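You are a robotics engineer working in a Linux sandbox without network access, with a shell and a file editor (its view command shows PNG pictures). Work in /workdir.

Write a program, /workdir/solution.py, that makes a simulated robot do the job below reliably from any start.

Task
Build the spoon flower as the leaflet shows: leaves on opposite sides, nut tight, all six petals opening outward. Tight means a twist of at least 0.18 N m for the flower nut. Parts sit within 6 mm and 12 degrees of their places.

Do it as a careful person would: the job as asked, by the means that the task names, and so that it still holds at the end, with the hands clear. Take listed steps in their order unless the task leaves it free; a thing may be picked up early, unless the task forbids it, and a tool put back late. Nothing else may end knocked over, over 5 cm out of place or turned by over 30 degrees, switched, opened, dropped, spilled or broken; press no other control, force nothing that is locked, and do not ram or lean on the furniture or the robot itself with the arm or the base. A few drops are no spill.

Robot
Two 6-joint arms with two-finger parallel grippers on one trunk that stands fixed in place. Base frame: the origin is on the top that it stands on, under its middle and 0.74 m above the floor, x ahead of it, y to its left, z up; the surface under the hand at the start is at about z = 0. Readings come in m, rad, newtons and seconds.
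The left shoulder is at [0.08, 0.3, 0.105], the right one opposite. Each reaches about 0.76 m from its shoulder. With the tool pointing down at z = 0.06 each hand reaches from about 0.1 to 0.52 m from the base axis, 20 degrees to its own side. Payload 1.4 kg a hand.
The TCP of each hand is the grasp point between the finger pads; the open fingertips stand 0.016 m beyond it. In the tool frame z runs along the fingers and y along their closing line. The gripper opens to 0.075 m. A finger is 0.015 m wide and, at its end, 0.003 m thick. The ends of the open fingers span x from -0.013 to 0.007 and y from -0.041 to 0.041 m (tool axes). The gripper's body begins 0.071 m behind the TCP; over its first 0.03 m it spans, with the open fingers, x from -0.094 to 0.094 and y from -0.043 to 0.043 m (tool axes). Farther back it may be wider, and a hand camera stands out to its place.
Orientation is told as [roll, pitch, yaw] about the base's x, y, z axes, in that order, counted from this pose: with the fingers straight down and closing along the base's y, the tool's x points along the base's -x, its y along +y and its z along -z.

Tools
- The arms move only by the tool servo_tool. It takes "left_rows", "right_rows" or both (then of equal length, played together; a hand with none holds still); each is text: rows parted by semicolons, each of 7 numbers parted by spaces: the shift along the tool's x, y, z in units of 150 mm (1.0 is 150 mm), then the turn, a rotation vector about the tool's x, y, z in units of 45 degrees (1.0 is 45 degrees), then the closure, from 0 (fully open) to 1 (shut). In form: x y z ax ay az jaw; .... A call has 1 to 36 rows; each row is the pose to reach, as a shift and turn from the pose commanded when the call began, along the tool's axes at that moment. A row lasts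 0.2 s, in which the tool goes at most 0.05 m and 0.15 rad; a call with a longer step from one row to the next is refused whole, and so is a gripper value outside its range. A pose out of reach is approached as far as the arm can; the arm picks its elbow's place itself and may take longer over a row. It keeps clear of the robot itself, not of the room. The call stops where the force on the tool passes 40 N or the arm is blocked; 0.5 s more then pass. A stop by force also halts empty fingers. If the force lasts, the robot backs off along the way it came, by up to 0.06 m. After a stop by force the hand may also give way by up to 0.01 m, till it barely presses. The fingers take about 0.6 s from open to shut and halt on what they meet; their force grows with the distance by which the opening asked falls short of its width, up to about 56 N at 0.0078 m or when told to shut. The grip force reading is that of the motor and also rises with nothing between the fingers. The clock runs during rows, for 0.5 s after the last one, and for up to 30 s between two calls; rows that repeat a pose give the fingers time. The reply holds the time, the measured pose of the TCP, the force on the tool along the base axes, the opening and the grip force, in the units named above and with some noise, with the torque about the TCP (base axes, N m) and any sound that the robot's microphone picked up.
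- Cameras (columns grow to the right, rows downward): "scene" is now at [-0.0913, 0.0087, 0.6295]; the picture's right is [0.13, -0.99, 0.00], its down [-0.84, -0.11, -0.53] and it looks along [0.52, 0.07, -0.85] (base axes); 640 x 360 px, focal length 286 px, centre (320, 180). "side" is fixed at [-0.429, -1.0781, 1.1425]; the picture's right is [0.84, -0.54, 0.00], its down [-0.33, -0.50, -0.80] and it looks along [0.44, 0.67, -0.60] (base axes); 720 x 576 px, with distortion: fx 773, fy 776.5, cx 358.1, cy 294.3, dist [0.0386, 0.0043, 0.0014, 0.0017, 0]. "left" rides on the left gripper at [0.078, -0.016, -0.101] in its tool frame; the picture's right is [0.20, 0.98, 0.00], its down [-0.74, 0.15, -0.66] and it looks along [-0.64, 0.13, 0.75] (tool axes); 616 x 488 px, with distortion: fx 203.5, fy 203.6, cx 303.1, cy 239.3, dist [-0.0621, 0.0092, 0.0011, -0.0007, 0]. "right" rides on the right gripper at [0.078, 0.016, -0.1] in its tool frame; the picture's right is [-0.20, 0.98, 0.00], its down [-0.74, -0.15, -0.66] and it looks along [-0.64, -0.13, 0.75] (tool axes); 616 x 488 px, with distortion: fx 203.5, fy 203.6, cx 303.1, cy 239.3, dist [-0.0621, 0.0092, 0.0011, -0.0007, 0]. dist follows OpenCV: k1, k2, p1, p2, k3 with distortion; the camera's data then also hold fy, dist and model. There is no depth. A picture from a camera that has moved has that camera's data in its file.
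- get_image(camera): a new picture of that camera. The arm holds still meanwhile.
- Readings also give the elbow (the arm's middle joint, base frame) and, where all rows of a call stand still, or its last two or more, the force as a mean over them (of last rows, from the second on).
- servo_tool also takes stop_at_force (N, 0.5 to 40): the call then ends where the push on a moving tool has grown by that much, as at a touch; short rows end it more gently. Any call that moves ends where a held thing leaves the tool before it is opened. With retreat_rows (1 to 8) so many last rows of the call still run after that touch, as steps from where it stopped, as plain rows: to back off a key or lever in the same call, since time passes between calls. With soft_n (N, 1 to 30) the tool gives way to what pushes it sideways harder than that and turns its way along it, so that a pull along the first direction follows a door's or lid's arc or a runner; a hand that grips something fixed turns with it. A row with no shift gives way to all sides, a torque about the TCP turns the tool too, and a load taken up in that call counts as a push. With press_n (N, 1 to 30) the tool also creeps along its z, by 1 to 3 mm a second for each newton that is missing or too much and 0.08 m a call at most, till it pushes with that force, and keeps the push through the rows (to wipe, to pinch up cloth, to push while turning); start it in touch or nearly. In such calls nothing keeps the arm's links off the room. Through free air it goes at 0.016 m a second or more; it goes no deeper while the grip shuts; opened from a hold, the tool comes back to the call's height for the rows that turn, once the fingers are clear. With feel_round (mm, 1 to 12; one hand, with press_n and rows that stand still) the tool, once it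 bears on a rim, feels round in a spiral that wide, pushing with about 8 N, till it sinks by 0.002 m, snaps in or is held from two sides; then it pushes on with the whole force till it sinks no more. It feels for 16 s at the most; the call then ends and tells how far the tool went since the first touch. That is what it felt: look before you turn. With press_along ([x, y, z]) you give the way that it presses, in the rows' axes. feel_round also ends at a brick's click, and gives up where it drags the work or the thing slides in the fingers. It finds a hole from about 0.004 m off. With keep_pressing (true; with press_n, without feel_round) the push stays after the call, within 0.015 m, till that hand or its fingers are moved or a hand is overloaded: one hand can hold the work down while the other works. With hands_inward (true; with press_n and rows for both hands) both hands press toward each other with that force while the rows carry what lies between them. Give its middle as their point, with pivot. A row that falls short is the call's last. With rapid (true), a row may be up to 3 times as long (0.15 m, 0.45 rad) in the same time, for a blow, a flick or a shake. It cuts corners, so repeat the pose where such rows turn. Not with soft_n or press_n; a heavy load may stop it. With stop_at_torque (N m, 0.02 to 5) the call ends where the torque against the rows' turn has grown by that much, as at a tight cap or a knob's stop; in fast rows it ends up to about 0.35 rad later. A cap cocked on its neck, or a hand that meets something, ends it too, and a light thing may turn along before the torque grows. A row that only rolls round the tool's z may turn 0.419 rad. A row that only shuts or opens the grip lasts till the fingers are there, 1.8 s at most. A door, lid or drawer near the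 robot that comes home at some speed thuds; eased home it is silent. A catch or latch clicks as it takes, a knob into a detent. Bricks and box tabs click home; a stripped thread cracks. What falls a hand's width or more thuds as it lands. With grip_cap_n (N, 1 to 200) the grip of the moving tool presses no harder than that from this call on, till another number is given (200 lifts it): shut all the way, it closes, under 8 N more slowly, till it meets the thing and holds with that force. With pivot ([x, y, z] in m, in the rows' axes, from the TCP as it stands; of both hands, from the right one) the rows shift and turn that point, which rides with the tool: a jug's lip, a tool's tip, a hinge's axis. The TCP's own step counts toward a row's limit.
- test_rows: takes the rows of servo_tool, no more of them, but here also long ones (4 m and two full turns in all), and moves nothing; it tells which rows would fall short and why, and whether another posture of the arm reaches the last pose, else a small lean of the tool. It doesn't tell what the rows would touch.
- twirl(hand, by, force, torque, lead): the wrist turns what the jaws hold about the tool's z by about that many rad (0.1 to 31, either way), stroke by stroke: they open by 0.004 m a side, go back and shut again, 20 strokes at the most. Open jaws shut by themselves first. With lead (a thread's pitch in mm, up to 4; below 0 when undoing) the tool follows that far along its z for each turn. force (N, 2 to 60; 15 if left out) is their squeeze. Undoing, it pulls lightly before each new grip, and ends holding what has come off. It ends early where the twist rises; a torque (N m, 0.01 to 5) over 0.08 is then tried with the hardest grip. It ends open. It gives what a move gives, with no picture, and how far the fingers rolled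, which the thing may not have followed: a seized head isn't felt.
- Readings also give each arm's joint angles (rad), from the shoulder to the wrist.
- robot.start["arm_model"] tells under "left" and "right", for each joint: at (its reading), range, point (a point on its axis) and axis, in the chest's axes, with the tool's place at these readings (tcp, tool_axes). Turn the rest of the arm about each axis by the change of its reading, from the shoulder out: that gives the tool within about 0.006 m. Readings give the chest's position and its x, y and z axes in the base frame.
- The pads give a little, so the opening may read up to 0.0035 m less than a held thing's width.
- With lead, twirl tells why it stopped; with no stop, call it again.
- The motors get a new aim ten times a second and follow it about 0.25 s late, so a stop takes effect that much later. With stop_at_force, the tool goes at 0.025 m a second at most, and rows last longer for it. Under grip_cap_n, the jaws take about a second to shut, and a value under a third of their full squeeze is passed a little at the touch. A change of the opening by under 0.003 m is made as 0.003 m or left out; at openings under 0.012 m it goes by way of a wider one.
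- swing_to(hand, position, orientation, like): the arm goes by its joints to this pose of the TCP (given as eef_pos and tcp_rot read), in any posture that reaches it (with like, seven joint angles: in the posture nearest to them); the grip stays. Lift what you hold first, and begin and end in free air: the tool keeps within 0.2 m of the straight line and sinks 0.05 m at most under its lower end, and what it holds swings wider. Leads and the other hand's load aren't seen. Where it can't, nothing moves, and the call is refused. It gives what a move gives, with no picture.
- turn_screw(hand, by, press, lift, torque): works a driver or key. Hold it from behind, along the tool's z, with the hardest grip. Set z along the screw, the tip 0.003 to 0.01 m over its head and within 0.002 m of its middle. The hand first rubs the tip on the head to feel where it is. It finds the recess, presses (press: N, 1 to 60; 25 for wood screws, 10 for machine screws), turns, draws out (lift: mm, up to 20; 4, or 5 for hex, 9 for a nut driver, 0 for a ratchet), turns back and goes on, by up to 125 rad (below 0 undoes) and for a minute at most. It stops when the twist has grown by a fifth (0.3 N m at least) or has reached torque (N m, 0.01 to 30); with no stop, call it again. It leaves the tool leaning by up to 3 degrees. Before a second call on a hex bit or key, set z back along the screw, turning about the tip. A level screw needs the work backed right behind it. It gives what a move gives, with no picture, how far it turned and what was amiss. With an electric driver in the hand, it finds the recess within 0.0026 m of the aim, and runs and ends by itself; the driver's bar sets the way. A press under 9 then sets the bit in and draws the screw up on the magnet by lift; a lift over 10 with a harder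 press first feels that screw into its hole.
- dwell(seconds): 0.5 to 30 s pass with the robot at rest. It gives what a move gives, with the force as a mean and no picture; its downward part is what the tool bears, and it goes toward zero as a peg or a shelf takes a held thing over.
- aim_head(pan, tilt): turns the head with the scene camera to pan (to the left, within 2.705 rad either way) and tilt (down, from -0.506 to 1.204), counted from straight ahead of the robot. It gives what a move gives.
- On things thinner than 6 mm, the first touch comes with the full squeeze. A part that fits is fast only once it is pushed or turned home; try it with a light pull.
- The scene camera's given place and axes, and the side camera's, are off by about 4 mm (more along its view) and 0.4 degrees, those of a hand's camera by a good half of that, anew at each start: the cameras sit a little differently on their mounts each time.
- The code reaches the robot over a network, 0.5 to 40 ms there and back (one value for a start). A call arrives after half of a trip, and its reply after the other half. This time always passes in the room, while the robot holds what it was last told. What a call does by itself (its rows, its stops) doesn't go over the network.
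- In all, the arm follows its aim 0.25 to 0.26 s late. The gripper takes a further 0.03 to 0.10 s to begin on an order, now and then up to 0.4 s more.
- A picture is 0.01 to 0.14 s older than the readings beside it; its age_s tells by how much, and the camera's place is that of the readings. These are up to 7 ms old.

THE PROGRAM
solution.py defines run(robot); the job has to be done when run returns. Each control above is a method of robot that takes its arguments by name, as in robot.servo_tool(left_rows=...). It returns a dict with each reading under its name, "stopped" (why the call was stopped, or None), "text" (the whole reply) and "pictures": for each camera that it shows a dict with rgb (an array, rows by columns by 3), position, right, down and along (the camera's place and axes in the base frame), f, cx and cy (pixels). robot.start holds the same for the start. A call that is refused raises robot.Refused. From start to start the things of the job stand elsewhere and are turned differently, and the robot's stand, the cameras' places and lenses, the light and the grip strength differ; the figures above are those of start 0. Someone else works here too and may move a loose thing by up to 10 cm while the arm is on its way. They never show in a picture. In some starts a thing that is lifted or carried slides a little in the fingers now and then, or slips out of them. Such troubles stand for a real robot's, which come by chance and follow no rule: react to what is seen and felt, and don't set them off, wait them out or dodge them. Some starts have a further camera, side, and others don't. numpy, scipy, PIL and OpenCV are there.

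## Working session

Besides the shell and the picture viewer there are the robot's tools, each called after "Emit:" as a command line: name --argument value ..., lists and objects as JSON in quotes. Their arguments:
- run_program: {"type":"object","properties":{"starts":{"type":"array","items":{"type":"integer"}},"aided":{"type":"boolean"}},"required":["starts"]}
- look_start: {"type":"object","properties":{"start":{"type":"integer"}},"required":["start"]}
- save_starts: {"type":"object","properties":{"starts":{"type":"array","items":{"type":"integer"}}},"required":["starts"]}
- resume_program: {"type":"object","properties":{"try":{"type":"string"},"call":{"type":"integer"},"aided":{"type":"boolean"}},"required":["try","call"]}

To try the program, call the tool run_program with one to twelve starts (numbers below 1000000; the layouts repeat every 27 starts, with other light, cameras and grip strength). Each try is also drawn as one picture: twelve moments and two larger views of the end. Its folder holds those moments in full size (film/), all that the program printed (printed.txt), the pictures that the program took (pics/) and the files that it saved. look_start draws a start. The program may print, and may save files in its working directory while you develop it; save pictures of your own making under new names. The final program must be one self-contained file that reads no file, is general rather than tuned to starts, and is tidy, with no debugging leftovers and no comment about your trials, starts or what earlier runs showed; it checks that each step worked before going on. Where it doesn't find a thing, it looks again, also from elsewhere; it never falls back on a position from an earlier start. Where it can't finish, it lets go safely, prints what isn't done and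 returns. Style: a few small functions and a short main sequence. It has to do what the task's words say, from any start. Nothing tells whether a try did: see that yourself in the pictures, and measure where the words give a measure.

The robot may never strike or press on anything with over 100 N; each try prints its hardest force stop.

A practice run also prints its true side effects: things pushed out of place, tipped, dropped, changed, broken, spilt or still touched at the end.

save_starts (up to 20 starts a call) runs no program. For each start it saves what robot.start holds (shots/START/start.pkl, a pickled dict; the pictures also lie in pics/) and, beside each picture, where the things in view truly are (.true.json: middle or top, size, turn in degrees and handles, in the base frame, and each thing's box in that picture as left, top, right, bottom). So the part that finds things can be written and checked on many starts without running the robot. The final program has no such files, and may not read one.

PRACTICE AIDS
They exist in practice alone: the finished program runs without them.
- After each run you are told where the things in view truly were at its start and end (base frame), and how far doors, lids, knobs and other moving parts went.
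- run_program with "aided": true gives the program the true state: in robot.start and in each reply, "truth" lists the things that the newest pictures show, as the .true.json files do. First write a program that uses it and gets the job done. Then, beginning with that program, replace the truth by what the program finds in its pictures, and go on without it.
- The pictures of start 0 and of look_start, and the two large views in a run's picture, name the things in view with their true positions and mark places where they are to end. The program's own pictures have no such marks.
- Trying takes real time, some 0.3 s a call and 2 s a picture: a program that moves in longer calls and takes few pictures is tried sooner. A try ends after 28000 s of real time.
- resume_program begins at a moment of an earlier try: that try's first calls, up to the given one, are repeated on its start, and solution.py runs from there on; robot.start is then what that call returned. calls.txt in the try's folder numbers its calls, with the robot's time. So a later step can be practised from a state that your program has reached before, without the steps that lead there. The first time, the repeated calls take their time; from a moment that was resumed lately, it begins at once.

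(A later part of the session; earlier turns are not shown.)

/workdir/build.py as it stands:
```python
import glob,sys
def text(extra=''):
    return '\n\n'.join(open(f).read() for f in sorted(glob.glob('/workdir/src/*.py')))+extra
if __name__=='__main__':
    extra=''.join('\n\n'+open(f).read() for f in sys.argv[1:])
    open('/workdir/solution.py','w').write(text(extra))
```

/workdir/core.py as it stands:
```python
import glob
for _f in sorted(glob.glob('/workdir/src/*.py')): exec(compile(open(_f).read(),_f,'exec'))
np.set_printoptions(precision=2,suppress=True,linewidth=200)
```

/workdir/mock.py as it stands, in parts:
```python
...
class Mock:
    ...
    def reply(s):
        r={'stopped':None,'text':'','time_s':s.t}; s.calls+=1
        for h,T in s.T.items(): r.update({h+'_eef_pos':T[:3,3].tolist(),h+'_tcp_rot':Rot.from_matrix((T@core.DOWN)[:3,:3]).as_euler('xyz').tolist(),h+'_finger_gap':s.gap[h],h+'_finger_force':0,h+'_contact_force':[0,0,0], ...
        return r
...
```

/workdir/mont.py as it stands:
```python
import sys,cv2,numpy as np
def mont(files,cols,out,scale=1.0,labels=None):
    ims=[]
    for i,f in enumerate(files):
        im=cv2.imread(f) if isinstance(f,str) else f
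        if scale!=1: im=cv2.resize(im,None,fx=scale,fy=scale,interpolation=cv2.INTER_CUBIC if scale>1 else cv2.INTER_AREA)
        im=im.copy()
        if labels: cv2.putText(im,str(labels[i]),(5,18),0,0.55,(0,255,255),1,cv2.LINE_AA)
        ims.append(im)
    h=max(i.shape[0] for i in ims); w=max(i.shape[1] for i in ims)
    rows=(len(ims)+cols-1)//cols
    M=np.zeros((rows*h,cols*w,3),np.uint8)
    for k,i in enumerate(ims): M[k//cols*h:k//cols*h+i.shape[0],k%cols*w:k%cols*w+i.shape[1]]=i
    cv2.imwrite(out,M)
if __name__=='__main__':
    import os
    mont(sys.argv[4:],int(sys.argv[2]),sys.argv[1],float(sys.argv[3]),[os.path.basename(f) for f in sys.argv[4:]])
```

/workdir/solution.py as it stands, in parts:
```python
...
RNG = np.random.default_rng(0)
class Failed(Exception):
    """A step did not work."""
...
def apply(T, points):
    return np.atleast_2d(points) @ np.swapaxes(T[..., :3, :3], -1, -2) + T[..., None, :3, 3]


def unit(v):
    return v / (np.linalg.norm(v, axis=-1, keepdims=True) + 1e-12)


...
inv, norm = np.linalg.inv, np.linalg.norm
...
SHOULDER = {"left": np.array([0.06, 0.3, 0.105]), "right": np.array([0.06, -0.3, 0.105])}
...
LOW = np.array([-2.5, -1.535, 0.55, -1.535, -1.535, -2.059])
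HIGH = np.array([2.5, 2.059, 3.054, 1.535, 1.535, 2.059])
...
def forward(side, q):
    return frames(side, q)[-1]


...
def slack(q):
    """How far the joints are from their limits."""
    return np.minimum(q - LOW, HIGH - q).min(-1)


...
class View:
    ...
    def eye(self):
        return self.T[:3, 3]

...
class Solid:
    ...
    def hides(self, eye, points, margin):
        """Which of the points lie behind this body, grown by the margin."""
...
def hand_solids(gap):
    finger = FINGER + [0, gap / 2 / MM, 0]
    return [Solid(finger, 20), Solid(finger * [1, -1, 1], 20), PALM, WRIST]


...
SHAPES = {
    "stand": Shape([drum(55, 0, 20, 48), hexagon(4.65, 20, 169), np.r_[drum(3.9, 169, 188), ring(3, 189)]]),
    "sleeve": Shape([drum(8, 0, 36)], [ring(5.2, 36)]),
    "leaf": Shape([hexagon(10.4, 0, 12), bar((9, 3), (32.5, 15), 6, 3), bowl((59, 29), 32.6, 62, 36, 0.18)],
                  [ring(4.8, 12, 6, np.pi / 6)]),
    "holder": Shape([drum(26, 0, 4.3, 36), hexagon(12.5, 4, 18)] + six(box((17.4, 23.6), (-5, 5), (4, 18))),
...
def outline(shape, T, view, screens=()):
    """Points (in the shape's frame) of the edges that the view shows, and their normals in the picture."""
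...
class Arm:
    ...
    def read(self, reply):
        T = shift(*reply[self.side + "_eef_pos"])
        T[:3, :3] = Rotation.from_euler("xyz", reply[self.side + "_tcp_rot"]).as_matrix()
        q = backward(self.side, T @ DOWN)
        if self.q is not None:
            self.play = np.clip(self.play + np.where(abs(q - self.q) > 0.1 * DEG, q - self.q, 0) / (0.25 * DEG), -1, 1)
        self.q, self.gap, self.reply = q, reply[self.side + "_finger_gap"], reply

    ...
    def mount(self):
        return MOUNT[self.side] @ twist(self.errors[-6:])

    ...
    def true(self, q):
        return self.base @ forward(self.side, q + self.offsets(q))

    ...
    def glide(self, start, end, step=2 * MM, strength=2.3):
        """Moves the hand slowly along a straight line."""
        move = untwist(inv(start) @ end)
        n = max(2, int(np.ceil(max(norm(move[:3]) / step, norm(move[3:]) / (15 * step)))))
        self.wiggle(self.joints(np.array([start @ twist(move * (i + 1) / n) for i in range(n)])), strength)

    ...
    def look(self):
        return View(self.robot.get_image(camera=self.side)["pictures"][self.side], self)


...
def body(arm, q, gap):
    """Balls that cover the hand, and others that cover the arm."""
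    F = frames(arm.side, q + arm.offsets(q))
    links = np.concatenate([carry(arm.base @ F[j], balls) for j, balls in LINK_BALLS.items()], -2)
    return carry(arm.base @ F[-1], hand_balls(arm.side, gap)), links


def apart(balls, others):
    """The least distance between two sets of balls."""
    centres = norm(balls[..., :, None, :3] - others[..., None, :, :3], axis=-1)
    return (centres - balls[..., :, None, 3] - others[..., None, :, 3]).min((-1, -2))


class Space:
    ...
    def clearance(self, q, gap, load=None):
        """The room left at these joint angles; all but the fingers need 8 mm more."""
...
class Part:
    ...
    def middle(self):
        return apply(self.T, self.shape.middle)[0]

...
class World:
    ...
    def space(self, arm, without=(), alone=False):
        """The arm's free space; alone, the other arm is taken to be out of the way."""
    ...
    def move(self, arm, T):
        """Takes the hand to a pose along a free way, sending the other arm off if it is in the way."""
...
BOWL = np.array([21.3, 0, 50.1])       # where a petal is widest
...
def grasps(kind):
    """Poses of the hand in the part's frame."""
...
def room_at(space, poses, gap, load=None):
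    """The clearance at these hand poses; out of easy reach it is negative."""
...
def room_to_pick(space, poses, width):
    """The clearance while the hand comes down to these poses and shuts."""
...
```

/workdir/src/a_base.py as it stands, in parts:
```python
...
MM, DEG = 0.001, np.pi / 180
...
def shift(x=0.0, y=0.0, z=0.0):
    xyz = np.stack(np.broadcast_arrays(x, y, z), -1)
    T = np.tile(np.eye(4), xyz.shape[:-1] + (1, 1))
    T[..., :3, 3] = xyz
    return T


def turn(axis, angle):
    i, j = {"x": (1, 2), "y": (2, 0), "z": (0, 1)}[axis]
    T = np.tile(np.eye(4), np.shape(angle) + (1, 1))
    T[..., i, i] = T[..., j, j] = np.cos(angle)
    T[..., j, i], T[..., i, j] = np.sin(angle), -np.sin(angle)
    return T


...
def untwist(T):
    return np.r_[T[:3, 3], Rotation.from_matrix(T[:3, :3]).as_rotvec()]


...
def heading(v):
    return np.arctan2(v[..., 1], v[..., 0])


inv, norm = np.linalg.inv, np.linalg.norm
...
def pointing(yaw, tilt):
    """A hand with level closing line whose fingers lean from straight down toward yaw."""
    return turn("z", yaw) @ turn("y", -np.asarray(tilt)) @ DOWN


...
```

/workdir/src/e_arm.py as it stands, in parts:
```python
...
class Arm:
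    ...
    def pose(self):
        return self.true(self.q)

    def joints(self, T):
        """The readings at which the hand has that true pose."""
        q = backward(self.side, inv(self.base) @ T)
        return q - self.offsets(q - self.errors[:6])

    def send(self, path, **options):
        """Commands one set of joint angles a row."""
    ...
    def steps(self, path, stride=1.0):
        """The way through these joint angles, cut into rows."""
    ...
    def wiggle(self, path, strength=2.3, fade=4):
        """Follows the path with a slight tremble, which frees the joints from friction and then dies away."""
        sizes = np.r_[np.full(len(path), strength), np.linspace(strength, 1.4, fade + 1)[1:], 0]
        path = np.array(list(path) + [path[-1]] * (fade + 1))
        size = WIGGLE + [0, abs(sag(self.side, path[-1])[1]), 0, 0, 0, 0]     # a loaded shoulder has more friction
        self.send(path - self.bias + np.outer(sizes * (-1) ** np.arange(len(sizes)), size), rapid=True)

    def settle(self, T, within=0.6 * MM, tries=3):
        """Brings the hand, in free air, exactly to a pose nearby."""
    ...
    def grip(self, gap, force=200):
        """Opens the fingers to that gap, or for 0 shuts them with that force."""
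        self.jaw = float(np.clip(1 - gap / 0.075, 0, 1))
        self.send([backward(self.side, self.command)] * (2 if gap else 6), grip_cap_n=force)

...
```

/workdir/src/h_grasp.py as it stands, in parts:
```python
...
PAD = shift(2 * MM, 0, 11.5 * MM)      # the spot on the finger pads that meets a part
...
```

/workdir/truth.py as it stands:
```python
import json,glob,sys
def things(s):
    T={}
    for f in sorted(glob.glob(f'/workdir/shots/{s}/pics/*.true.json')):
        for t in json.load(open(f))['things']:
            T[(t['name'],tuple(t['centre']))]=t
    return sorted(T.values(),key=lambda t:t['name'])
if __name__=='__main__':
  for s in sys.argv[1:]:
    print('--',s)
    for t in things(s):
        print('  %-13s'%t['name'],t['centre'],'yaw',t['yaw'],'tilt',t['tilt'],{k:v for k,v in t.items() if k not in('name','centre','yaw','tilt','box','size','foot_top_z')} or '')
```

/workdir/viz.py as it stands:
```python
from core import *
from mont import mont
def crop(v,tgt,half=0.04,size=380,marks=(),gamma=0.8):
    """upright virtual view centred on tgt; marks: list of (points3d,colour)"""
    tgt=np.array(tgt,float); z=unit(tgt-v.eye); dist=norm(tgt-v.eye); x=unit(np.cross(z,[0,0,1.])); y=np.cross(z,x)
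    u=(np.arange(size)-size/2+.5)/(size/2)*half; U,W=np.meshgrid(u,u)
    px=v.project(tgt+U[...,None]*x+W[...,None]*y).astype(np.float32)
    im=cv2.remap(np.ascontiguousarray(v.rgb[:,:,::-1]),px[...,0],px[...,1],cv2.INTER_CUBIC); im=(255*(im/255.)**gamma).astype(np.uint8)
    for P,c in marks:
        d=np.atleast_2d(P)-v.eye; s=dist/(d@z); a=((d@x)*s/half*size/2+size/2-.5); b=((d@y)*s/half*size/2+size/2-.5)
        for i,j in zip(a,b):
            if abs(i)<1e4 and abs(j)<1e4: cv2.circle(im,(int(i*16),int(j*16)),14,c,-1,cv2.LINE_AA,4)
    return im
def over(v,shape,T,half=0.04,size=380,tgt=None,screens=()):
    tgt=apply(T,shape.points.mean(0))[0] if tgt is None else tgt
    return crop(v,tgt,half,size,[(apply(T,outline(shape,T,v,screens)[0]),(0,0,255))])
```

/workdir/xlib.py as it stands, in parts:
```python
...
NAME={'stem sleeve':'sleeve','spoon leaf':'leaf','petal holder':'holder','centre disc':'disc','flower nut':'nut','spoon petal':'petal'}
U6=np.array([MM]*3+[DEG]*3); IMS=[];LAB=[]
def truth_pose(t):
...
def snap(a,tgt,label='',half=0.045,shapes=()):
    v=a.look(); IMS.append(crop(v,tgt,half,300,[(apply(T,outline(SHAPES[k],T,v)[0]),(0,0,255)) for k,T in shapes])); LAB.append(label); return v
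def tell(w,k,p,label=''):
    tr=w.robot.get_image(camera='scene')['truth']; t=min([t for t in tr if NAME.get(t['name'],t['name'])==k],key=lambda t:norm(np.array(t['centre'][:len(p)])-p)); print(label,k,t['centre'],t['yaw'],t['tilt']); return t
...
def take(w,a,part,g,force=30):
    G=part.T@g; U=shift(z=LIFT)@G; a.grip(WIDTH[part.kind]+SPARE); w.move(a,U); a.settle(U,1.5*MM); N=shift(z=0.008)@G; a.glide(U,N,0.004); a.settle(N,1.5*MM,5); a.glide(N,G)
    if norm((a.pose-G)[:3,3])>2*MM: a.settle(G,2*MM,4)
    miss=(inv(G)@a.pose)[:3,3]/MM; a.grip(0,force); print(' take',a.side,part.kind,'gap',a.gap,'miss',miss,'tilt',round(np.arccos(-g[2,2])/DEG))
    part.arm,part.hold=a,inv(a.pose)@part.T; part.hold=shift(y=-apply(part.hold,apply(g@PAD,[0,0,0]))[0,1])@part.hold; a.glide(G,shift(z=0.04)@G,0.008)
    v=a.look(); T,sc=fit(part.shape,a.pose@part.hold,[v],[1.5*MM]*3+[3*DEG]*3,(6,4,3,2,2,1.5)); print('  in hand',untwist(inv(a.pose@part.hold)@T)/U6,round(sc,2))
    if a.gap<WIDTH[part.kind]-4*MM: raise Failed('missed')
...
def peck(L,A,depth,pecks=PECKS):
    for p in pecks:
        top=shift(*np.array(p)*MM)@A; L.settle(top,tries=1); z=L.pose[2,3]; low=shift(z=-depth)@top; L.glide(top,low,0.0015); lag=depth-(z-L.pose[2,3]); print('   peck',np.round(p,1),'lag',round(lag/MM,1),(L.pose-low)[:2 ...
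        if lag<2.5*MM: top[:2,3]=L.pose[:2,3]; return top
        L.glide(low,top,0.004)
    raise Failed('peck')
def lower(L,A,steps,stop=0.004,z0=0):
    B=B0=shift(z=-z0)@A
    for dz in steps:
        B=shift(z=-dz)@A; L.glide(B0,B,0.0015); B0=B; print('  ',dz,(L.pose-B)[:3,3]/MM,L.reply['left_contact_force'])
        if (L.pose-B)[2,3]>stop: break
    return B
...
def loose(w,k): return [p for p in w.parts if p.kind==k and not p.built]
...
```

```bash
cd /workdir; tail -4 runs/030_start25/calls.txt; cat > x1.py <<'E'
def main(w,L,R):
    L.jaw=1; T0=L.pose; C=shift(0.36,0.095,0); Z=0
    at=lambda psi,dz: C@turn('z',psi*DEG)@shift(z=dz)@inv(C)@T0
    for k in range(8):
        q=L.joints(np.array([at(p,Z-0.002) for p in np.linspace(0,-90,16)[1:]])); L.wiggle(q,2.0,1)
        e=(L.q-q[-1])/DEG; Z=(L.pose-T0)[2,3]; r=L.reply; t=tell(w,'nut',[0.36,0.095,0.2],f"{k} Z {Z/MM:.1f} e {e} tq {r['left_wrist_torque']} F {r['left_contact_force']} {[(k,v) for k,v in r.items() if 'sound' in k]}")
        L.grip(0.037); L.wiggle(L.joints(np.array([at(p,Z) for p in np.linspace(-90,0,14)[1:]])),2.3,4); L.grip(0,20)
    tell(w,'flower stand',[0.36,0.095,0.1])
E
python3 build.py xlib.py x1.py
```

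```text
280 627.1 s servo_tool
281 629.0 s servo_tool
282 629.0 s get_image
283 629.1 s get_image
```

Emit:
resume_program --try "030_start25" --call 281 --aided true

```text
start 25: the program ran to its end; ended at 726 s after 44 calls; force stops 0; side effects: sf nut is still touched; picture: runs/031_start25/film.png
truly, at the start (base frame, m): stem sleeve middle [0.086, 0.112, 0.018], turned 22.0 degrees; stem sleeve middle [0.141, 0.072, 0.018], turned -142.0 degrees; stem sleeve middle [0.304, -0.023, 0.028], turned 31.0 degrees; spoon leaf middle [0.197, 0.145, 0.012], turned 96.0 degrees; spoon leaf middle [0.434, -0.151, 0.022], turned 9.0 degrees; petal holder middle [0.315, -0.252, 0.009], turned -32.0 degrees; centre disc middle [0.519, -0.215, 0.004], turned -156.0 degrees; spoon petal middle [0.496, 0.159, 0.003], turned -26.0 degrees; spoon petal middle [0.246, 0.361, 0.007], turned 100.0 degrees; spoon petal middle [0.519, 0.287, 0.004], turned 118.0 degrees; spoon petal middle [0.389, 0.23, 0.011], turned 91.0 degrees; spoon petal middle [0.431, 0.383, 0.003], turned 166.0 degrees; spoon petal middle [0.452, 0.284, 0.013], turned -15.0 degrees; flower nut middle [0.462, 0.095, 0.013], turned -166.0 degrees; spool nut middle [0.38, -0.4, 0.098], turned -90.0 degrees; petal board middle [0.37, 0.28, 0.012], turned -90.0 degrees
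truly, at the end (base frame, m): stem sleeve middle [0.359, 0.095, 0.134], turned 149.0 degrees; stem sleeve middle [0.359, 0.095, 0.086], turned -79.0 degrees; stem sleeve middle [0.359, 0.095, 0.038], turned 59.0 degrees; spoon leaf middle [0.326, 0.115, 0.127], turned 150.0 degrees; spoon leaf middle [0.393, 0.076, 0.079], turned -30.0 degrees; petal holder middle [0.36, 0.095, 0.161], turned -30.0 degrees; centre disc middle [0.36, 0.096, 0.174], turned -89.0 degrees; spoon petal middle [0.496, 0.159, 0.003], turned -26.0 degrees; spoon petal middle [0.246, 0.361, 0.007], turned 100.0 degrees; spoon petal middle [0.519, 0.287, 0.004], turned 118.0 degrees; spoon petal middle [0.389, 0.23, 0.011], turned 91.0 degrees; spoon petal middle [0.431, 0.383, 0.003], turned 166.0 degrees; spoon petal middle [0.452, 0.284, 0.013], turned -15.0 degrees; flower nut middle [0.36, 0.095, 0.196], turned -18.0 degrees; flower stand middle [0.36, 0.095, 0.095], turned -90.0 degrees; stem parts board middle [0.363, -0.072, 0.011], turned -92.0 degrees
15 parts
0 Z -1.1 e [-0.25 -1.03  1.07 -0.98 -0.89 -1.32] tq [0.01, 0.15, 0.09] F [-2.8, 0.4, -2.8] [] nut [0.36, 0.095, 0.198] -129.0 0
1 Z -2.2 e [-0.15 -0.94  0.97 -0.78 -0.9  -1.41] tq [0.03, 0.17, 0.1] F [-2.1, 1.7, -0.2] [] nut [0.36, 0.095, 0.198] 143.0 0
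2 Z -3.2 e [-0.29 -0.98  1.01 -0.87 -1.13 -1.43] tq [-0.01, 0.16, 0.08] F [-2.3, 0.4, 0.6] [] nut [0.36, 0.095, 0.197] 55.0 0
3 Z -4.7 e [-0.23 -0.98  1.09 -0.87 -1.06 -1.34] tq [0.06, 0.08, 0.07] F [-2.8, 0.3, -0.9] [] nut [0.36, 0.095, 0.197] -32.0 0
4 Z -5.7 e [-0.23 -0.88  0.89 -0.77 -0.84 -1.1 ] tq [0.06, 0.11, 0.12] F [-3.5, 0.5, 0.7] [] nut [0.36, 0.095, 0.197] -118.0 0
5 Z -6.6 e [-0.27 -0.67  0.5  -0.29 -1.13 -1.39] tq [-0.05, 0.07, 0.11] F [-2.5, 1.1, -0.5] [] nut [0.36, 0.095, 0.197] 158.0 0
6 Z -9.0 e [-0.23 -1.03  1.37 -1.13 -1.   -1.26] tq [0.02, 0.16, 0.09] F [-1.6, 0.4, -0.6] [] nut [0.36, 0.095, 0.196] 72.0 0
7 Z -9.1 e [-0.21 -0.78  0.53 -0.46 -0.95 -1.39] tq [-0.07, 0.01, 0.1] F [-3.7, 1.6, 0.1] [] nut [0.36, 0.095, 0.196] -18.0 0
 flower stand [0.36, 0.095, 0.095] -90.0 0
```

```bash
cd /workdir; tail -3 runs/031_start25/calls.txt; cat > x1.py <<'E'
def main(w,L,R):
    L.grip(0.037); C=shift(0.36,0.095,0); rad=heading(np.array([0.30,-0.205])); Z=0.196+0.006
    at=lambda psi,z: C@shift(z=z)@pointing(rad+psi*DEG,30*DEG)@inv(PAD)
    L.settle(at(45,Z))
    for k in range(21):
        L.grip(0,20)
        q=L.joints(np.array([at(p,Z) for p in np.linspace(45,-45,16)[1:]])); L.send(q)
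        e=(L.q-q[-1])/DEG; r=L.reply; d=untwist(inv(at(-45,Z))@L.pose@PAD@inv(PAD)); t=tell(w,'nut',[0.36,0.095,0.2],f"{k} dz {(L.pose-at(-45,Z))[2,3]/MM:.1f} e {e.round(1)} tq {r['left_wrist_torque'][2]} {[(k,v) for k,v in r.items() if 'sound' in k or 'hear' in k]}"); Z=t['centre'][2]+0.006
        L.grip(0.037); L.wiggle(L.joints(np.array([at(p,Z) for p in np.linspace(-45,45,12)[1:]])),2.3,4)
    tell(w,'flower stand',[0.36,0.095,0.1])
E
python3 build.py xlib.py x1.py
```

```text
323 722.6 s servo_tool
324 725.5 s servo_tool
325 725.5 s get_image
```

Emit:
resume_program --try "031_start25" --call 324 --aided true

```text
start 25: the program crashed; ended at 944 s after 100 calls; force stops 0; side effects: sf nut is still touched; picture: runs/032_start25/film.png
truly, at the start (base frame, m): stem sleeve middle [0.086, 0.112, 0.018], turned 22.0 degrees; stem sleeve middle [0.141, 0.072, 0.018], turned -142.0 degrees; stem sleeve middle [0.304, -0.023, 0.028], turned 31.0 degrees; spoon leaf middle [0.197, 0.145, 0.012], turned 96.0 degrees; spoon leaf middle [0.434, -0.151, 0.022], turned 9.0 degrees; petal holder middle [0.315, -0.252, 0.009], turned -32.0 degrees; centre disc middle [0.519, -0.215, 0.004], turned -156.0 degrees; spoon petal middle [0.496, 0.159, 0.003], turned -26.0 degrees; spoon petal middle [0.246, 0.361, 0.007], turned 100.0 degrees; spoon petal middle [0.519, 0.287, 0.004], turned 118.0 degrees; spoon petal middle [0.389, 0.23, 0.011], turned 91.0 degrees; spoon petal middle [0.431, 0.383, 0.003], turned 166.0 degrees; spoon petal middle [0.452, 0.284, 0.013], turned -15.0 degrees; flower nut middle [0.462, 0.095, 0.013], turned -166.0 degrees; spool nut middle [0.38, -0.4, 0.098], turned -90.0 degrees; petal board middle [0.37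, 0.28, 0.012], turned -90.0 degrees
truly, at the end (base frame, m): stem sleeve middle [0.359, 0.095, 0.134], turned 145.0 degrees; stem sleeve middle [0.359, 0.095, 0.086], turned -82.0 degrees; stem sleeve middle [0.359, 0.095, 0.038], turned 58.0 degrees; spoon leaf middle [0.328, 0.116, 0.127], turned 147.0 degrees; spoon leaf middle [0.393, 0.075, 0.079], turned -32.0 degrees; petal holder middle [0.36, 0.095, 0.161], turned -34.0 degrees; centre disc middle [0.36, 0.096, 0.174], turned -94.0 degrees; spoon petal middle [0.496, 0.159, 0.003], turned -26.0 degrees; spoon petal middle [0.246, 0.361, 0.007], turned 100.0 degrees; spoon petal middle [0.519, 0.287, 0.004], turned 118.0 degrees; spoon petal middle [0.389, 0.23, 0.011], turned 91.0 degrees; spoon petal middle [0.431, 0.383, 0.003], turned 166.0 degrees; spoon petal middle [0.452, 0.284, 0.013], turned -15.0 degrees; flower nut middle [0.36, 0.095, 0.191], turned -73.0 degrees; flower stand middle [0.36, 0.095, 0.095], turned -90.0 degrees; spool nut middle [0.38, -0.4, 0.098], turned -90.0 degrees
15 parts
0 dz -1.6 e [-0.3 -0.9  1.4 -1.7 -1.5 -2.9] tq 0.05 [] nut [0.36, 0.095, 0.196] -106.0 0
1 dz 0.3 e [-0.3 -0.8  0.8 -1.1 -1.4 -2.5] tq 0.1 [] nut [0.36, 0.095, 0.195] 164.0 0
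2 dz 0.6 e [-0.2 -0.5  0.5 -0.6 -0.9 -1. ] tq 0.1 [] nut [0.36, 0.095, 0.195] 73.0 0
3 dz 0.1 e [-0.4 -1.   1.2 -1.6 -1.5 -2.9] tq 0.1 [] nut [0.36, 0.095, 0.195] -15.0 0
4 dz 0.9 e [-0.2 -1.2  1.3 -1.8 -1.3 -2.8] tq 0.06 [] nut [0.36, 0.095, 0.194] -105.0 0
5 dz 0.2 e [-0.3 -1.4  1.8 -2.3 -1.1 -2.8] tq 0.1 [] nut [0.36, 0.095, 0.194] 165.0 0
6 dz -0.8 e [-0.2 -0.6  0.9 -1.  -1.  -1.4] tq 0.09 [] nut [0.36, 0.095, 0.194] 74.0 0
7 dz 1.0 e [-0.4 -0.8  0.7 -1.2 -1.5 -2.6] tq 0.06 [] nut [0.36, 0.095, 0.193] -16.0 0
8 dz 1.1 e [-0.3 -1.2  1.2 -1.7 -1.3 -2.9] tq 0.09 [] nut [0.36, 0.095, 0.193] -105.0 0
9 dz 0.3 e [-0.3 -0.7  0.8 -1.3 -1.3 -2.9] tq 0.04 [] nut [0.36, 0.095, 0.193] 165.0 0
10 dz 0.3 e [-0.3 -0.9  1.  -1.4 -1.5 -3. ] tq 0.06 [] nut [0.36, 0.095, 0.192] 75.0 0
11 dz 0.2 e [-0.3 -0.9  1.1 -1.5 -1.5 -2.9] tq 0.06 [] nut [0.36, 0.095, 0.192] -15.0 0
12 dz 0.3 e [-0.2 -1.2  1.4 -1.9 -1.4 -2.8] tq 0.09 [] nut [0.36, 0.095, 0.192] -105.0 0
13 dz -0.2 e [-0.3 -0.6  0.8 -1.  -1.5 -2.7] tq 0.08 [] nut [0.36, 0.095, 0.192] 165.0 0
14 dz -0.2 e [-0.3 -1.1  1.4 -1.9 -1.3 -2.9] tq 0.06 [] nut [0.36, 0.095, 0.191] 75.0 0
15 dz 0.0 e [-0.1 -0.7  0.9 -1.1 -1.1 -2. ] tq 0.1 [] nut [0.36, 0.095, 0.191] -15.0 0
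16 dz 0.3 e [-0.3 -1.1  1.3 -1.6 -1.9 -3.8] tq 0.24 [] nut [0.36, 0.095, 0.191] -70.0 0
17 dz 0.2 e [-0.4 -1.1  1.5 -2.3 -1.3 -3.7] tq 0.26 [] nut [0.36, 0.095, 0.191] -72.0 0
Traceback (most recent call last):
  File "solution.py", line 906, in run
    try: main(w,w.left,w.right)
         ~~~~^^^^^^^^^^^^^^^^^^
  File "solution.py", line 917, in main
    q=L.joints(np.array([at(p,Z) for p in np.linspace(45,-45,16)[1:]])); L.send(q)
                                                                         ~~~~~~^^^
  File "solution.py", line 530, in send
    raise Failed(f"the {self.side} arm stopped: {reason}")
<run_path>.Failed: the left arm stopped: stopped in row 15 (left hand): the held thing left the tool; the commanded pose is now the measured one
```

```bash
cd /workdir; tail -9 runs/032_start25/calls.txt | tr '\n' ';'
cat > x1.py <<'E'
def main(w,L,R):
    L.grip(0.037); C=shift(0.36,0.095,0); rad=heading(np.array([0.30,-0.205])); Z=0.191+0.005
    at=lambda psi,z: C@shift(z=z)@pointing(rad+psi*DEG,30*DEG)@inv(PAD)
    for F in (30,40,200):
        L.grip(0.037); L.wiggle(L.steps([L.joints(at(15,Z))],0.5)); L.grip(0,F); print('grip',L.reply['left_finger_force'],L.reply['left_wrist_torque'])
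        for p in (12,10,8,6,3,0,-5):
            q=L.joints(at(p,Z)); L.send([(L.q+q)/2*0+q]*2); r=L.reply
            print('  ',p,((L.q-q)/DEG).round(1),r['left_wrist_torque'],[k for k in r if not k.startswith(('left','right','chest','head','time','text','pic','stop','truth'))])
        tell(w,'nut',[0.36,0.095,0.2]); tell(w,'holder',[0.36,0.095,0.16]); tell(w,'leaf',[0.39,0.08,0.08])
E
python3 build.py xlib.py x1.py
```

```text
416 925.1 s servo_tool;417 927.6 s servo_tool;418 931.1 s servo_tool;419 931.2 s get_image;420 932.1 s servo_tool;421 935.8 s servo_tool;422 938.4 s servo_tool;423 943.5 s servo_tool;424 944.3 s swing_to;
```

Emit:
resume_program --try "032_start25" --call 420 --aided true

```text
start 25: the program ran to its end; ended at 975 s after 43 calls; force stops 0; side effects: sf nut is still touched; picture: runs/033_start25/film.png
truly, at the start (base frame, m): stem sleeve middle [0.086, 0.112, 0.018], turned 22.0 degrees; stem sleeve middle [0.141, 0.072, 0.018], turned -142.0 degrees; stem sleeve middle [0.304, -0.023, 0.028], turned 31.0 degrees; spoon leaf middle [0.197, 0.145, 0.012], turned 96.0 degrees; spoon leaf middle [0.434, -0.151, 0.022], turned 9.0 degrees; petal holder middle [0.315, -0.252, 0.009], turned -32.0 degrees; centre disc middle [0.519, -0.215, 0.004], turned -156.0 degrees; spoon petal middle [0.496, 0.159, 0.003], turned -26.0 degrees; spoon petal middle [0.246, 0.361, 0.007], turned 100.0 degrees; spoon petal middle [0.519, 0.287, 0.004], turned 118.0 degrees; spoon petal middle [0.389, 0.23, 0.011], turned 91.0 degrees; spoon petal middle [0.431, 0.383, 0.003], turned 166.0 degrees; spoon petal middle [0.452, 0.284, 0.013], turned -15.0 degrees; flower nut middle [0.462, 0.095, 0.013], turned -166.0 degrees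; spool nut middle [0.38, -0.4, 0.098], turned -90.0 degrees; petal board middle [0.37, 0.28, 0.012], turned -90.0 degrees
truly, at the end (base frame, m): stem sleeve middle [0.359, 0.096, 0.134], turned 137.0 degrees; stem sleeve middle [0.359, 0.096, 0.086], turned -87.0 degrees; stem sleeve middle [0.359, 0.096, 0.038], turned 55.0 degrees; spoon leaf middle [0.33, 0.12, 0.127], turned 140.0 degrees; spoon leaf middle [0.391, 0.072, 0.079], turned -36.0 degrees; petal holder middle [0.36, 0.095, 0.161], turned -44.0 degrees; centre disc middle [0.36, 0.096, 0.174], turned -105.0 degrees; spoon petal middle [0.496, 0.159, 0.003], turned -26.0 degrees; spoon petal middle [0.246, 0.361, 0.007], turned 100.0 degrees; spoon petal middle [0.519, 0.287, 0.004], turned 118.0 degrees; spoon petal middle [0.389, 0.23, 0.011], turned 91.0 degrees; spoon petal middle [0.431, 0.383, 0.003], turned 166.0 degrees; spoon petal middle [0.452, 0.284, 0.013], turned -15.0 degrees; flower nut middle [0.36, 0.095, 0.191], turned -92.0 degrees; flower stand middle [0.36, 0.095, 0.095], turned -91.0 degrees; spool nut middle [0.38, -0.4, 0.098], turned -90.0 degrees
15 parts
grip 27.2 [-0.06, 0.16, -0.05]
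   12 [-0.1  0.9 -0.5  0.8 -1.  -2.3] [-0.11, 0.14, 0.23] []
   10 [-0.1  0.9 -0.6  0.9 -1.2 -2.4] [-0.1, 0.04, 0.33] []
   8 [-0.2  0.9 -0.5  0.9 -1.3 -2.4] [-0.05, -0.02, 0.33] []
   6 [-0.3  1.  -0.7  1.  -1.4 -2.4] [-0.05, 0.01, 0.3] []
   3 [-0.2  1.1 -0.8  1.  -1.1 -2.3] [0.04, 0.02, 0.3] []
   0 [-0.4  0.9 -0.6  0.8 -1.5 -2.2] [-0.06, 0.02, 0.28] []
   -5 [-0.4  0.8 -0.4  0.6 -1.4 -2.1] [-0.04, 0.0, 0.19] []
 nut [0.36, 0.095, 0.191] -77.0 0
 holder [0.36, 0.095, 0.161] -37.0 0
 leaf [0.392, 0.074, 0.079] -33.0 0
grip 38.3 [0.02, 0.0, 0.0]
   12 [ 0.1  0.2  0.5 -0.2 -0.6 -2.2] [-0.22, 0.21, 0.22] []
   10 [ 0.   0.4  0.2  0.1 -1.1 -3.1] [-0.13, 0.07, 0.39] []
   8 [-0.2  0.5  0.1  0.2 -1.3 -3.1] [-0.1, 0.07, 0.45] []
   6 [-0.3  0.6 -0.1  0.3 -1.6 -3.5] [-0.08, 0.07, 0.45] []
   3 [-0.4  0.6 -0.2  0.4 -1.9 -3.8] [-0.01, 0.07, 0.54] []
   0 [-0.4  0.7 -0.2  0.4 -1.8 -3.8] [-0.01, 0.08, 0.61] []
   -5 [-0.3  0.6 -0.1  0.3 -1.2 -2.5] [-0.03, 0.12, 0.37] []
 nut [0.36, 0.095, 0.191] -88.0 0
 holder [0.36, 0.095, 0.161] -42.0 0
 leaf [0.391, 0.073, 0.079] -35.0 0
grip 57.8 [0.06, -0.08, -0.01]
   12 [-0.   0.2  0.4 -0.2 -0.6 -2. ] [-0.06, 0.06, 0.23] []
   10 [-0.   0.3  0.2  0.  -1.  -1.8] [-0.18, 0.09, 0.19] []
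   8 [-0.2  0.4  0.1  0.1 -1.3 -2.2] [-0.07, 0.03, 0.29] []
   6 [-0.2  0.5  0.   0.2 -1.2 -2.6] [0.09, -0.01, 0.41] []
   3 [-0.4  0.6 -0.2  0.4 -1.8 -3.4] [0.0, 0.01, 0.54] []
   0 [-0.4  0.6 -0.3  0.5 -1.8 -3.8] [0.04, 0.05, 0.5] []
   -5 [-0.2  0.4 -0.   0.1 -1.5 -3.8] [0.22, -0.02, 0.66] []
 nut [0.36, 0.095, 0.191] -92.0 0
 holder [0.36, 0.095, 0.161] -44.0 0
 leaf [0.391, 0.072, 0.079] -36.0 0
```

```bash
cd /workdir
cat > src/i_try.py <<'E'
def viewpoint(world, arm, point, direction, screens):
    """Joint angles from which the arm's camera best tells where the point lies along that direction."""
    q = RNG.uniform(LOW + 0.1, HIGH - 0.1, (40000, 6))
    q[:, 0] = heading(point - SHOULDER[arm.side]) + RNG.normal(0, 0.4, len(q))
    C = arm.true(q) @ arm.mount()
    P, D = np.einsum("nji,nj->ni", C[:, :3, :3], point - C[:, :3, 3]), np.einsum("nji,j->ni", C[:, :3, :3], direction)
    rise = unit(C[:, :3, 3] - point)[:, 2]
    good = (P[:, 2] > 0.07) & (abs(P[:, :2]) < [1.0, 0.75] * P[:, 2:]).all(1) & (rise > 0.15) & (rise < 0.65)
    q, C, P, D = q[good], C[good], P[good], D[good]
    merit = norm(np.cross(unit(P), D), axis=1) ** 3 / np.maximum(P[:, 2], 0.11)
    best = np.argsort(-merit)[:300]
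    for i in best[world.space(arm).clearance(q[best], arm.gap) > 8 * MM]:
        near = point + np.r_[np.eye(3), -np.eye(3)] * 6 * MM
        if not any(solid.hides(apply(inv(S), C[i, :3, 3])[0], apply(inv(S), near), 0).any()
                   for solids, S in screens + [(hand_solids(arm.gap), arm.true(q[i]))] for solid in solids):
            return q[i]
    raise Failed("no place to watch from")


PINCHES = np.array([shift(z=13 * MM) @ turn("x", lean * DEG) @ turn("z", roll * DEG) @ inv(PAD)
                    for lean in range(-90, 91, 15) for roll in (-90, 90)])


def plan_regrasp(world, part, wanted):
    left, right = world.arms
    n = 40000
    q = RNG.uniform(LOW + 0.15, HIGH - 0.15, (n, 6))
    q[:, 0] = RNG.uniform(-1.5, -0.3, n)
    P = left.true(q) @ part.hold
    P = P[(abs(P[:, :3, 3] - [0.3, 0, 0.2]) < [0.15, 0.2, 0.12]).all(1)].repeat(8, 0)
    new, pinch = wanted[RNG.integers(len(wanted), size=len(P))], PINCHES[RNG.integers(len(PINCHES), size=len(P))]
    hands = [(left, P @ inv(part.hold)), (left, P @ new), (right, P @ pinch)]
    ease = np.min([slack(arm.joints(T @ shift(z=-back))) for arm, T in hands for back in (0, 0.03)], 0)
    good = np.flatnonzero(ease > 8 * DEG)[:400]
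    room = np.min([room_at(world.space(arm, [part], True), T[good], 0.05) for arm, T in hands], 0)
    first, second, vice = [np.concatenate(body(arm, arm.joints(T[good]), 0.04), -2)[:, ::2] for arm, T in hands]
    merit = np.min([room, apart(first, vice), apart(second, vice)], 0).clip(max=0.02) + 0.03 * np.minimum(ease[good], 0.4) - 0.02 * P[good, 2, 3]
    i = good[merit.argmax()]
    print("regrasp", len(P), len(good), P[i, :3, 3], ease[i] / DEG, room[merit.argmax()], apart(first, vice)[merit.argmax()], apart(second, vice)[merit.argmax()], [arm.joints(T[i]) / DEG for arm, T in hands])
    return P[i], new[i], pinch[i]
E
cat > x2.py <<'E'
def alpha(g): return np.arctan2(g[...,0,2],-g[...,2,2])/DEG
def socket(w,k): return shift(0.36,0.095,0.152)@turn('z',(HY+60*k)*DEG)@shift(0.0205,0,0.0045)
def wanted_for(w,S):
    g=grasps('petal'); sp=w.space(w.left,[],True); room=np.min([room_at(sp,shift(z=z)@S@g,gap) for z,gap in((0,0.047),(0.025,0.037))],0)
    sl=slack(w.left.joints(shift(z=0.025)@S@g))/DEG; ok=(room>2*MM)&(sl>6); print('alphas',alpha(g[ok]).round()); return g[ok]
def insert(w,part,S):
    L,R=w.arms; H=inv(part.hold); A=shift(z=0.018)@S@H; w.move(L,shift(z=0.01)@A); L.settle(A); tip=apply(S,[0,0,0.016])[0]
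    R.grip(0.004); q=viewpoint(w,R,tip,S[:3,0],[(hand_solids(L.gap),L.pose),(SHAPES['nut'].solids,shift(0.36,0.095,0.178))]); w.move(R,R.true(q))
    sh=[('petal',L.pose@part.hold),('holder',shift(0.36,0.095,0.152)@turn('z',HY*DEG))]
    snap(R,tip,'R',0.03); IMS.append(crop(VIEW[0],tip,0.06,300,[(apply(T,outline(SHAPES[k],T,VIEW[0])[0]),(0,0,255)) for k,T in sh])); LAB.append(''); snap(L,tip+[0,0,0.02],'L',0.06,sh)
    A=peck(L,A,0.011); B=lower(L,A,(0.016,0.02),z0=0.011); snap(R,tip,'in',0.03)
    L.grip(0.047); part.arm=None; part.T=S; part.built=True; L.glide(B,B@shift(z=-0.04),0.008); snap(R,tip,'free',0.06); tell(w,'petal',apply(S,SHAPES['petal'].middle)[0]); print(apply(S,SHAPES['petal'].middle))
def regrasp(w,part,wanted):
    L,R=w.arms; P,new,pinch=plan_regrasp(w,part,wanted); w.move(L,P@inv(part.hold)); L.settle(P@inv(part.hold),2*MM); P=L.pose@part.hold
    V=P@pinch; R.grip(0.024); w.move(R,V@shift(z=-0.03)); R.settle(V@shift(z=-0.03),1.5*MM); R.glide(V@shift(z=-0.03),V); R.settle(V,1*MM); snap(R,P[:3,3],'vice',0.05,[('petal',P)])
    R.grip(0,40); print('vice gap',R.gap); T=L.pose; L.grip(0.049); part.arm,part.hold=R,inv(R.pose)@P; L.glide(T,T@shift(z=-0.03),0.008); snap(R,P[:3,3],'held',0.07,[('petal',R.pose@part.hold)])
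    G=R.pose@part.hold@new; w.move(L,G@shift(z=-0.03)); L.settle(G@shift(z=-0.03),1.5*MM); snap(L,apply(P,BOWL*MM)[0],'before',0.06,[('petal',R.pose@part.hold)]); L.glide(G@shift(z=-0.03),G); L.settle(G,1*MM); L.grip(0,40); print('gap',L.gap)
    part.arm,part.hold=L,inv(L.pose)@R.pose@part.hold; T=R.pose; R.grip(0.024); R.glide(T,T@shift(z=-0.03),0.008); snap(R,P[:3,3],'after',0.07,[('petal',L.pose@part.hold)])
def petal(w,k,part):
    L=w.left; S=socket(w,k); g=wanted_for(w,S); sp=w.space(L,[part],True); room=room_to_pick(sp,part.T@g,0.037)
    if room.max()>0.5*MM: take(w,L,part,g[(np.minimum(room,3*MM)/MM+alpha(g)*0.02).argmax()],40)
    else:
        a=grasps('petal'); room=room_to_pick(sp,part.T@a,0.037); take(w,L,part,a[(np.minimum(room,3*MM)/MM-abs(alpha(a)-50)*0.02).argmax()],40); regrasp(w,part,g)
    print('alpha',alpha(inv(part.hold))); insert(w,part,S)
def near(w,x,y): return min(loose(w,'petal'),key=lambda p:norm(p.middle[:2]-[x,y]))
HY=-34
E
python3 - <<'E'
s=open('/workdir/xlib.py').read()
s=s.replace("    v=a.look(); IMS.append","    v=a.look(); VIEW[:]=[v]; IMS.append").replace("IMS=[];LAB=[]","IMS=[];LAB=[];VIEW=[]")
open('/workdir/xlib.py','w').write(s)
E
cat > x1.py <<'E'
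def main(w,L,R):
    L.jaw=1-0.037/0.075; T=L.pose; L.glide(T,T@shift(z=-0.04),0.008)
    petal(w,0,near(w,0.452,0.284))
    petal(w,3,near(w,0.431,0.383))
E
cat > mock2.py <<'E'
# mock with the assembled state of start 25
import mock,runpy,time,numpy as np,core
m=mock.Mock(25); t0=time.time()
new={'stem sleeve':[([.36,.095,z],0) for z in(.038,.086,.134)],'spoon leaf':[([.326,.115,.127],150),([.394,.075,.079],-30)],'petal holder':[([.36,.095,.161],-34)],'centre disc':[([.36,.095,.174],0)],'flower nut':[([.36,.095,.191],0)]}
m.truth=[t for t in m.truth if t['name'] not in new]+[dict(name=k,centre=c,yaw=y,tilt=0) for k,v in new.items() for c,y in v]
m.T['left']=core.shift(.36,.095,.2)@core.pointing(-0.6,0.5); m.T['right']=core.forward('right',np.array([-25,-20,75,80,0,0])*core.DEG)
for h,T in m.T.items(): m.start[h+'_eef_pos']=T[:3,3]; m.start[h+'_tcp_rot']=core.Rotation.from_matrix((T@core.DOWN)[:3,:3]).as_euler('xyz')
runpy.run_path('/workdir/solution.py')['run'](m); print('calls',m.calls,'sim',m.t,'real',time.time()-t0)
E
python3 build.py xlib.py x2.py x1.py; timeout 500 python3 mock2.py 2>&1 | grep -v '\^' | tail -30 | cut -c1-250
```

```text
15 parts
alphas [28. 32. 36. 40. 44. 48. 52. 56. 60. 64. 68.]
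 take left petal gap 0.05 miss [ 0.07 -0.01  0.01] tilt 68
  in hand [ 0.05 -0.04 -0.12 -0.31 -0.42 -0.74] 0.07
alpha 67.98611093893089
   peck [0 0] lag -0.0 [-0.01  0.01]
   0.016 [-0.01  0.01 -0.03] [0, 0, 0]
   0.02 [-0.02  0.01 -0.03] [0, 0, 0]
 petal [0.496, 0.159, 0.003] -26.0 58
[[0.39 0.07 0.19]]
alphas [ -24.  -28.  -32.  -36.  -40.  -44.  -48.  -52.  -56.  -60.  -64.  -68.  -72.  -76.  -80.  -84.  -88.  -92.  -96. -100.]
 take left petal gap 0.05 miss [ 0.07 -0.03  0.01] tilt 40
  in hand [-0.11  0.49 -0.76  0.61  1.17 -0.27] 0.19
regrasp 20096 17 [ 0.39 -0.06  0.27] 9.876100457335298 0.05174645964353322 0.02367342334485034 0.027030263464963344 [array([-42.5 ,  12.19,  65.33,  60.43,  13.01, -10.56]), array([-56.03,  -6.47, 148.78, -75.24, -19.68,  -7.  ]), array([ 19.99, -20.
vice gap 0.05
gap 0.05
alpha -31.99957034097011
   peck [0 0] lag -0.0 [-0.03  0.02]
   0.016 [-0.03  0.02 -0.01] [0, 0, 0]
   0.02 [-0.03  0.02 -0.01] [0, 0, 0]
 petal [0.389, 0.23, 0.011] 91.0 48
[[0.33 0.12 0.19]]
calls 70 sim 151.60000000000005 real 7.8447935581207275
```

Emit:
resume_program --try "032_start25" --call 420 --aided true

```text
start 25: the program crashed; ended at 1146 s after 85 calls; force stops 0; side effects: sf petal5 is still touched; picture: runs/034_start25/film.png
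truly, at the start (base frame, m): stem sleeve middle [0.086, 0.112, 0.018], turned 22.0 degrees; stem sleeve middle [0.141, 0.072, 0.018], turned -142.0 degrees; stem sleeve middle [0.304, -0.023, 0.028], turned 31.0 degrees; spoon leaf middle [0.197, 0.145, 0.012], turned 96.0 degrees; spoon leaf middle [0.434, -0.151, 0.022], turned 9.0 degrees; petal holder middle [0.315, -0.252, 0.009], turned -32.0 degrees; centre disc middle [0.519, -0.215, 0.004], turned -156.0 degrees; spoon petal middle [0.496, 0.159, 0.003], turned -26.0 degrees; spoon petal middle [0.246, 0.361, 0.007], turned 100.0 degrees; spoon petal middle [0.519, 0.287, 0.004], turned 118.0 degrees; spoon petal middle [0.389, 0.23, 0.011], turned 91.0 degrees; spoon petal middle [0.431, 0.383, 0.003], turned 166.0 degrees; spoon petal middle [0.452, 0.284, 0.013], turned -15.0 degrees; flower nut middle [0.462, 0.095, 0.013], turned -166.0 degrees; spool nut middle [0.38, -0.4, 0.098], turned -90.0 degrees; petal board middle [0.37, 0.28, 0.012], turned -90.0 degrees
truly, at the end (base frame, m): stem sleeve middle [0.359, 0.095, 0.134], turned 146.0 degrees; stem sleeve middle [0.359, 0.095, 0.086], turned -81.0 degrees; stem sleeve middle [0.359, 0.095, 0.038], turned 58.0 degrees; spoon leaf middle [0.327, 0.116, 0.127], turned 147.0 degrees; spoon leaf middle [0.393, 0.075, 0.079], turned -31.0 degrees; petal holder middle [0.36, 0.095, 0.161], turned -33.0 degrees; centre disc middle [0.36, 0.096, 0.174], turned -93.0 degrees; spoon petal middle [0.496, 0.159, 0.003], turned -26.0 degrees; spoon petal middle [0.246, 0.361, 0.007], turned 100.0 degrees; spoon petal middle [0.519, 0.287, 0.004], turned 118.0 degrees; spoon petal middle [0.389, 0.23, 0.011], turned 91.0 degrees; spoon petal middle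 [0.431, 0.383, 0.003], turned 166.0 degrees; spoon petal middle [0.398, 0.072, 0.208], turned -32.0 degrees; flower nut middle [0.36, 0.095, 0.191], turned -72.0 degrees; flower stand middle [0.36, 0.095, 0.095], turned -90.0 degrees; stem parts board middle [0.363, -0.072, 0.011], turned -92.0 degrees
15 parts
alphas [28. 32. 36. 40. 44. 48. 52. 56. 60. 64. 68.]
 take left petal gap 0.0347 miss [0.83 0.28 0.5 ] tilt 68
  in hand [ 0.03  0.54 -0.71  0.2  -0.22  1.64] 0.63
alpha 68.01065067954696
   peck [0 0] lag 5.2 [ 0.63 -0.71]
   peck [1.7 0. ] lag 7.3 [ 0.11 -0.3 ]
   peck [0.9 1.5] lag 6.6 [ 0.67 -0.41]
   peck [-0.8  1.5] lag 7.8 [0.79 0.93]
   peck [-1.7  0. ] lag 4.5 [-0.78  0.16]
   peck [-0.9 -1.5] lag 5.5 [0.41 0.14]
   peck [ 0.9 -1.5] lag 4.7 [ 0.32 -0.22]
   peck [3.2 0. ] lag 4.6 [-0.49 -0.64]
   peck [2.8 1.6] lag 6.1 [ 0.29 -1.6 ]
   peck [1.6 2.8] lag 5.3 [ 1.   -0.19]
   peck [0.  3.2] lag 4.0 [0.31 0.72]
   peck [-1.6  2.8] lag 5.5 [-0.27  0.48]
   peck [-2.8  1.6] lag 3.3 [-0.81 -0.32]
   peck [-3.2  0. ] lag 6.2 [ 0.71 -0.05]
   peck [-2.8 -1.6] lag 6.1 [ 1.26 -1.15]
   peck [-1.6 -2.8] lag 7.1 [ 0.96 -0.49]
   peck [-0.  -3.2] lag 7.4 [ 0.64 -1.41]
   peck [ 1.6 -2.8] lag 5.6 [-0.32 -0.63]
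   peck [ 2.8 -1.6] lag 3.7 [ 0.82 -0.31]
Traceback (most recent call last):
  File "solution.py", line 948, in run
    try: main(w,w.left,w.right)
         ~~~~^^^^^^^^^^^^^^^^^^
  File "solution.py", line 983, in main
    petal(w,0,near(w,0.452,0.284))
    ~~~~~^^^^^^^^^^^^^^^^^^^^^^^^^
  File "solution.py", line 976, in petal
    print('alpha',alpha(inv(part.hold))); insert(w,part,S)
                                          ~~~~~~^^^^^^^^^^
  File "solution.py", line 963, in insert
    A=peck(L,A,0.011); B=lower(L,A,(0.016,0.02),z0=0.011); snap(R,tip,'in',0.03)
  File "solution.py", line 928, in peck
    raise Failed('peck')
<run_path>.Failed: peck
```

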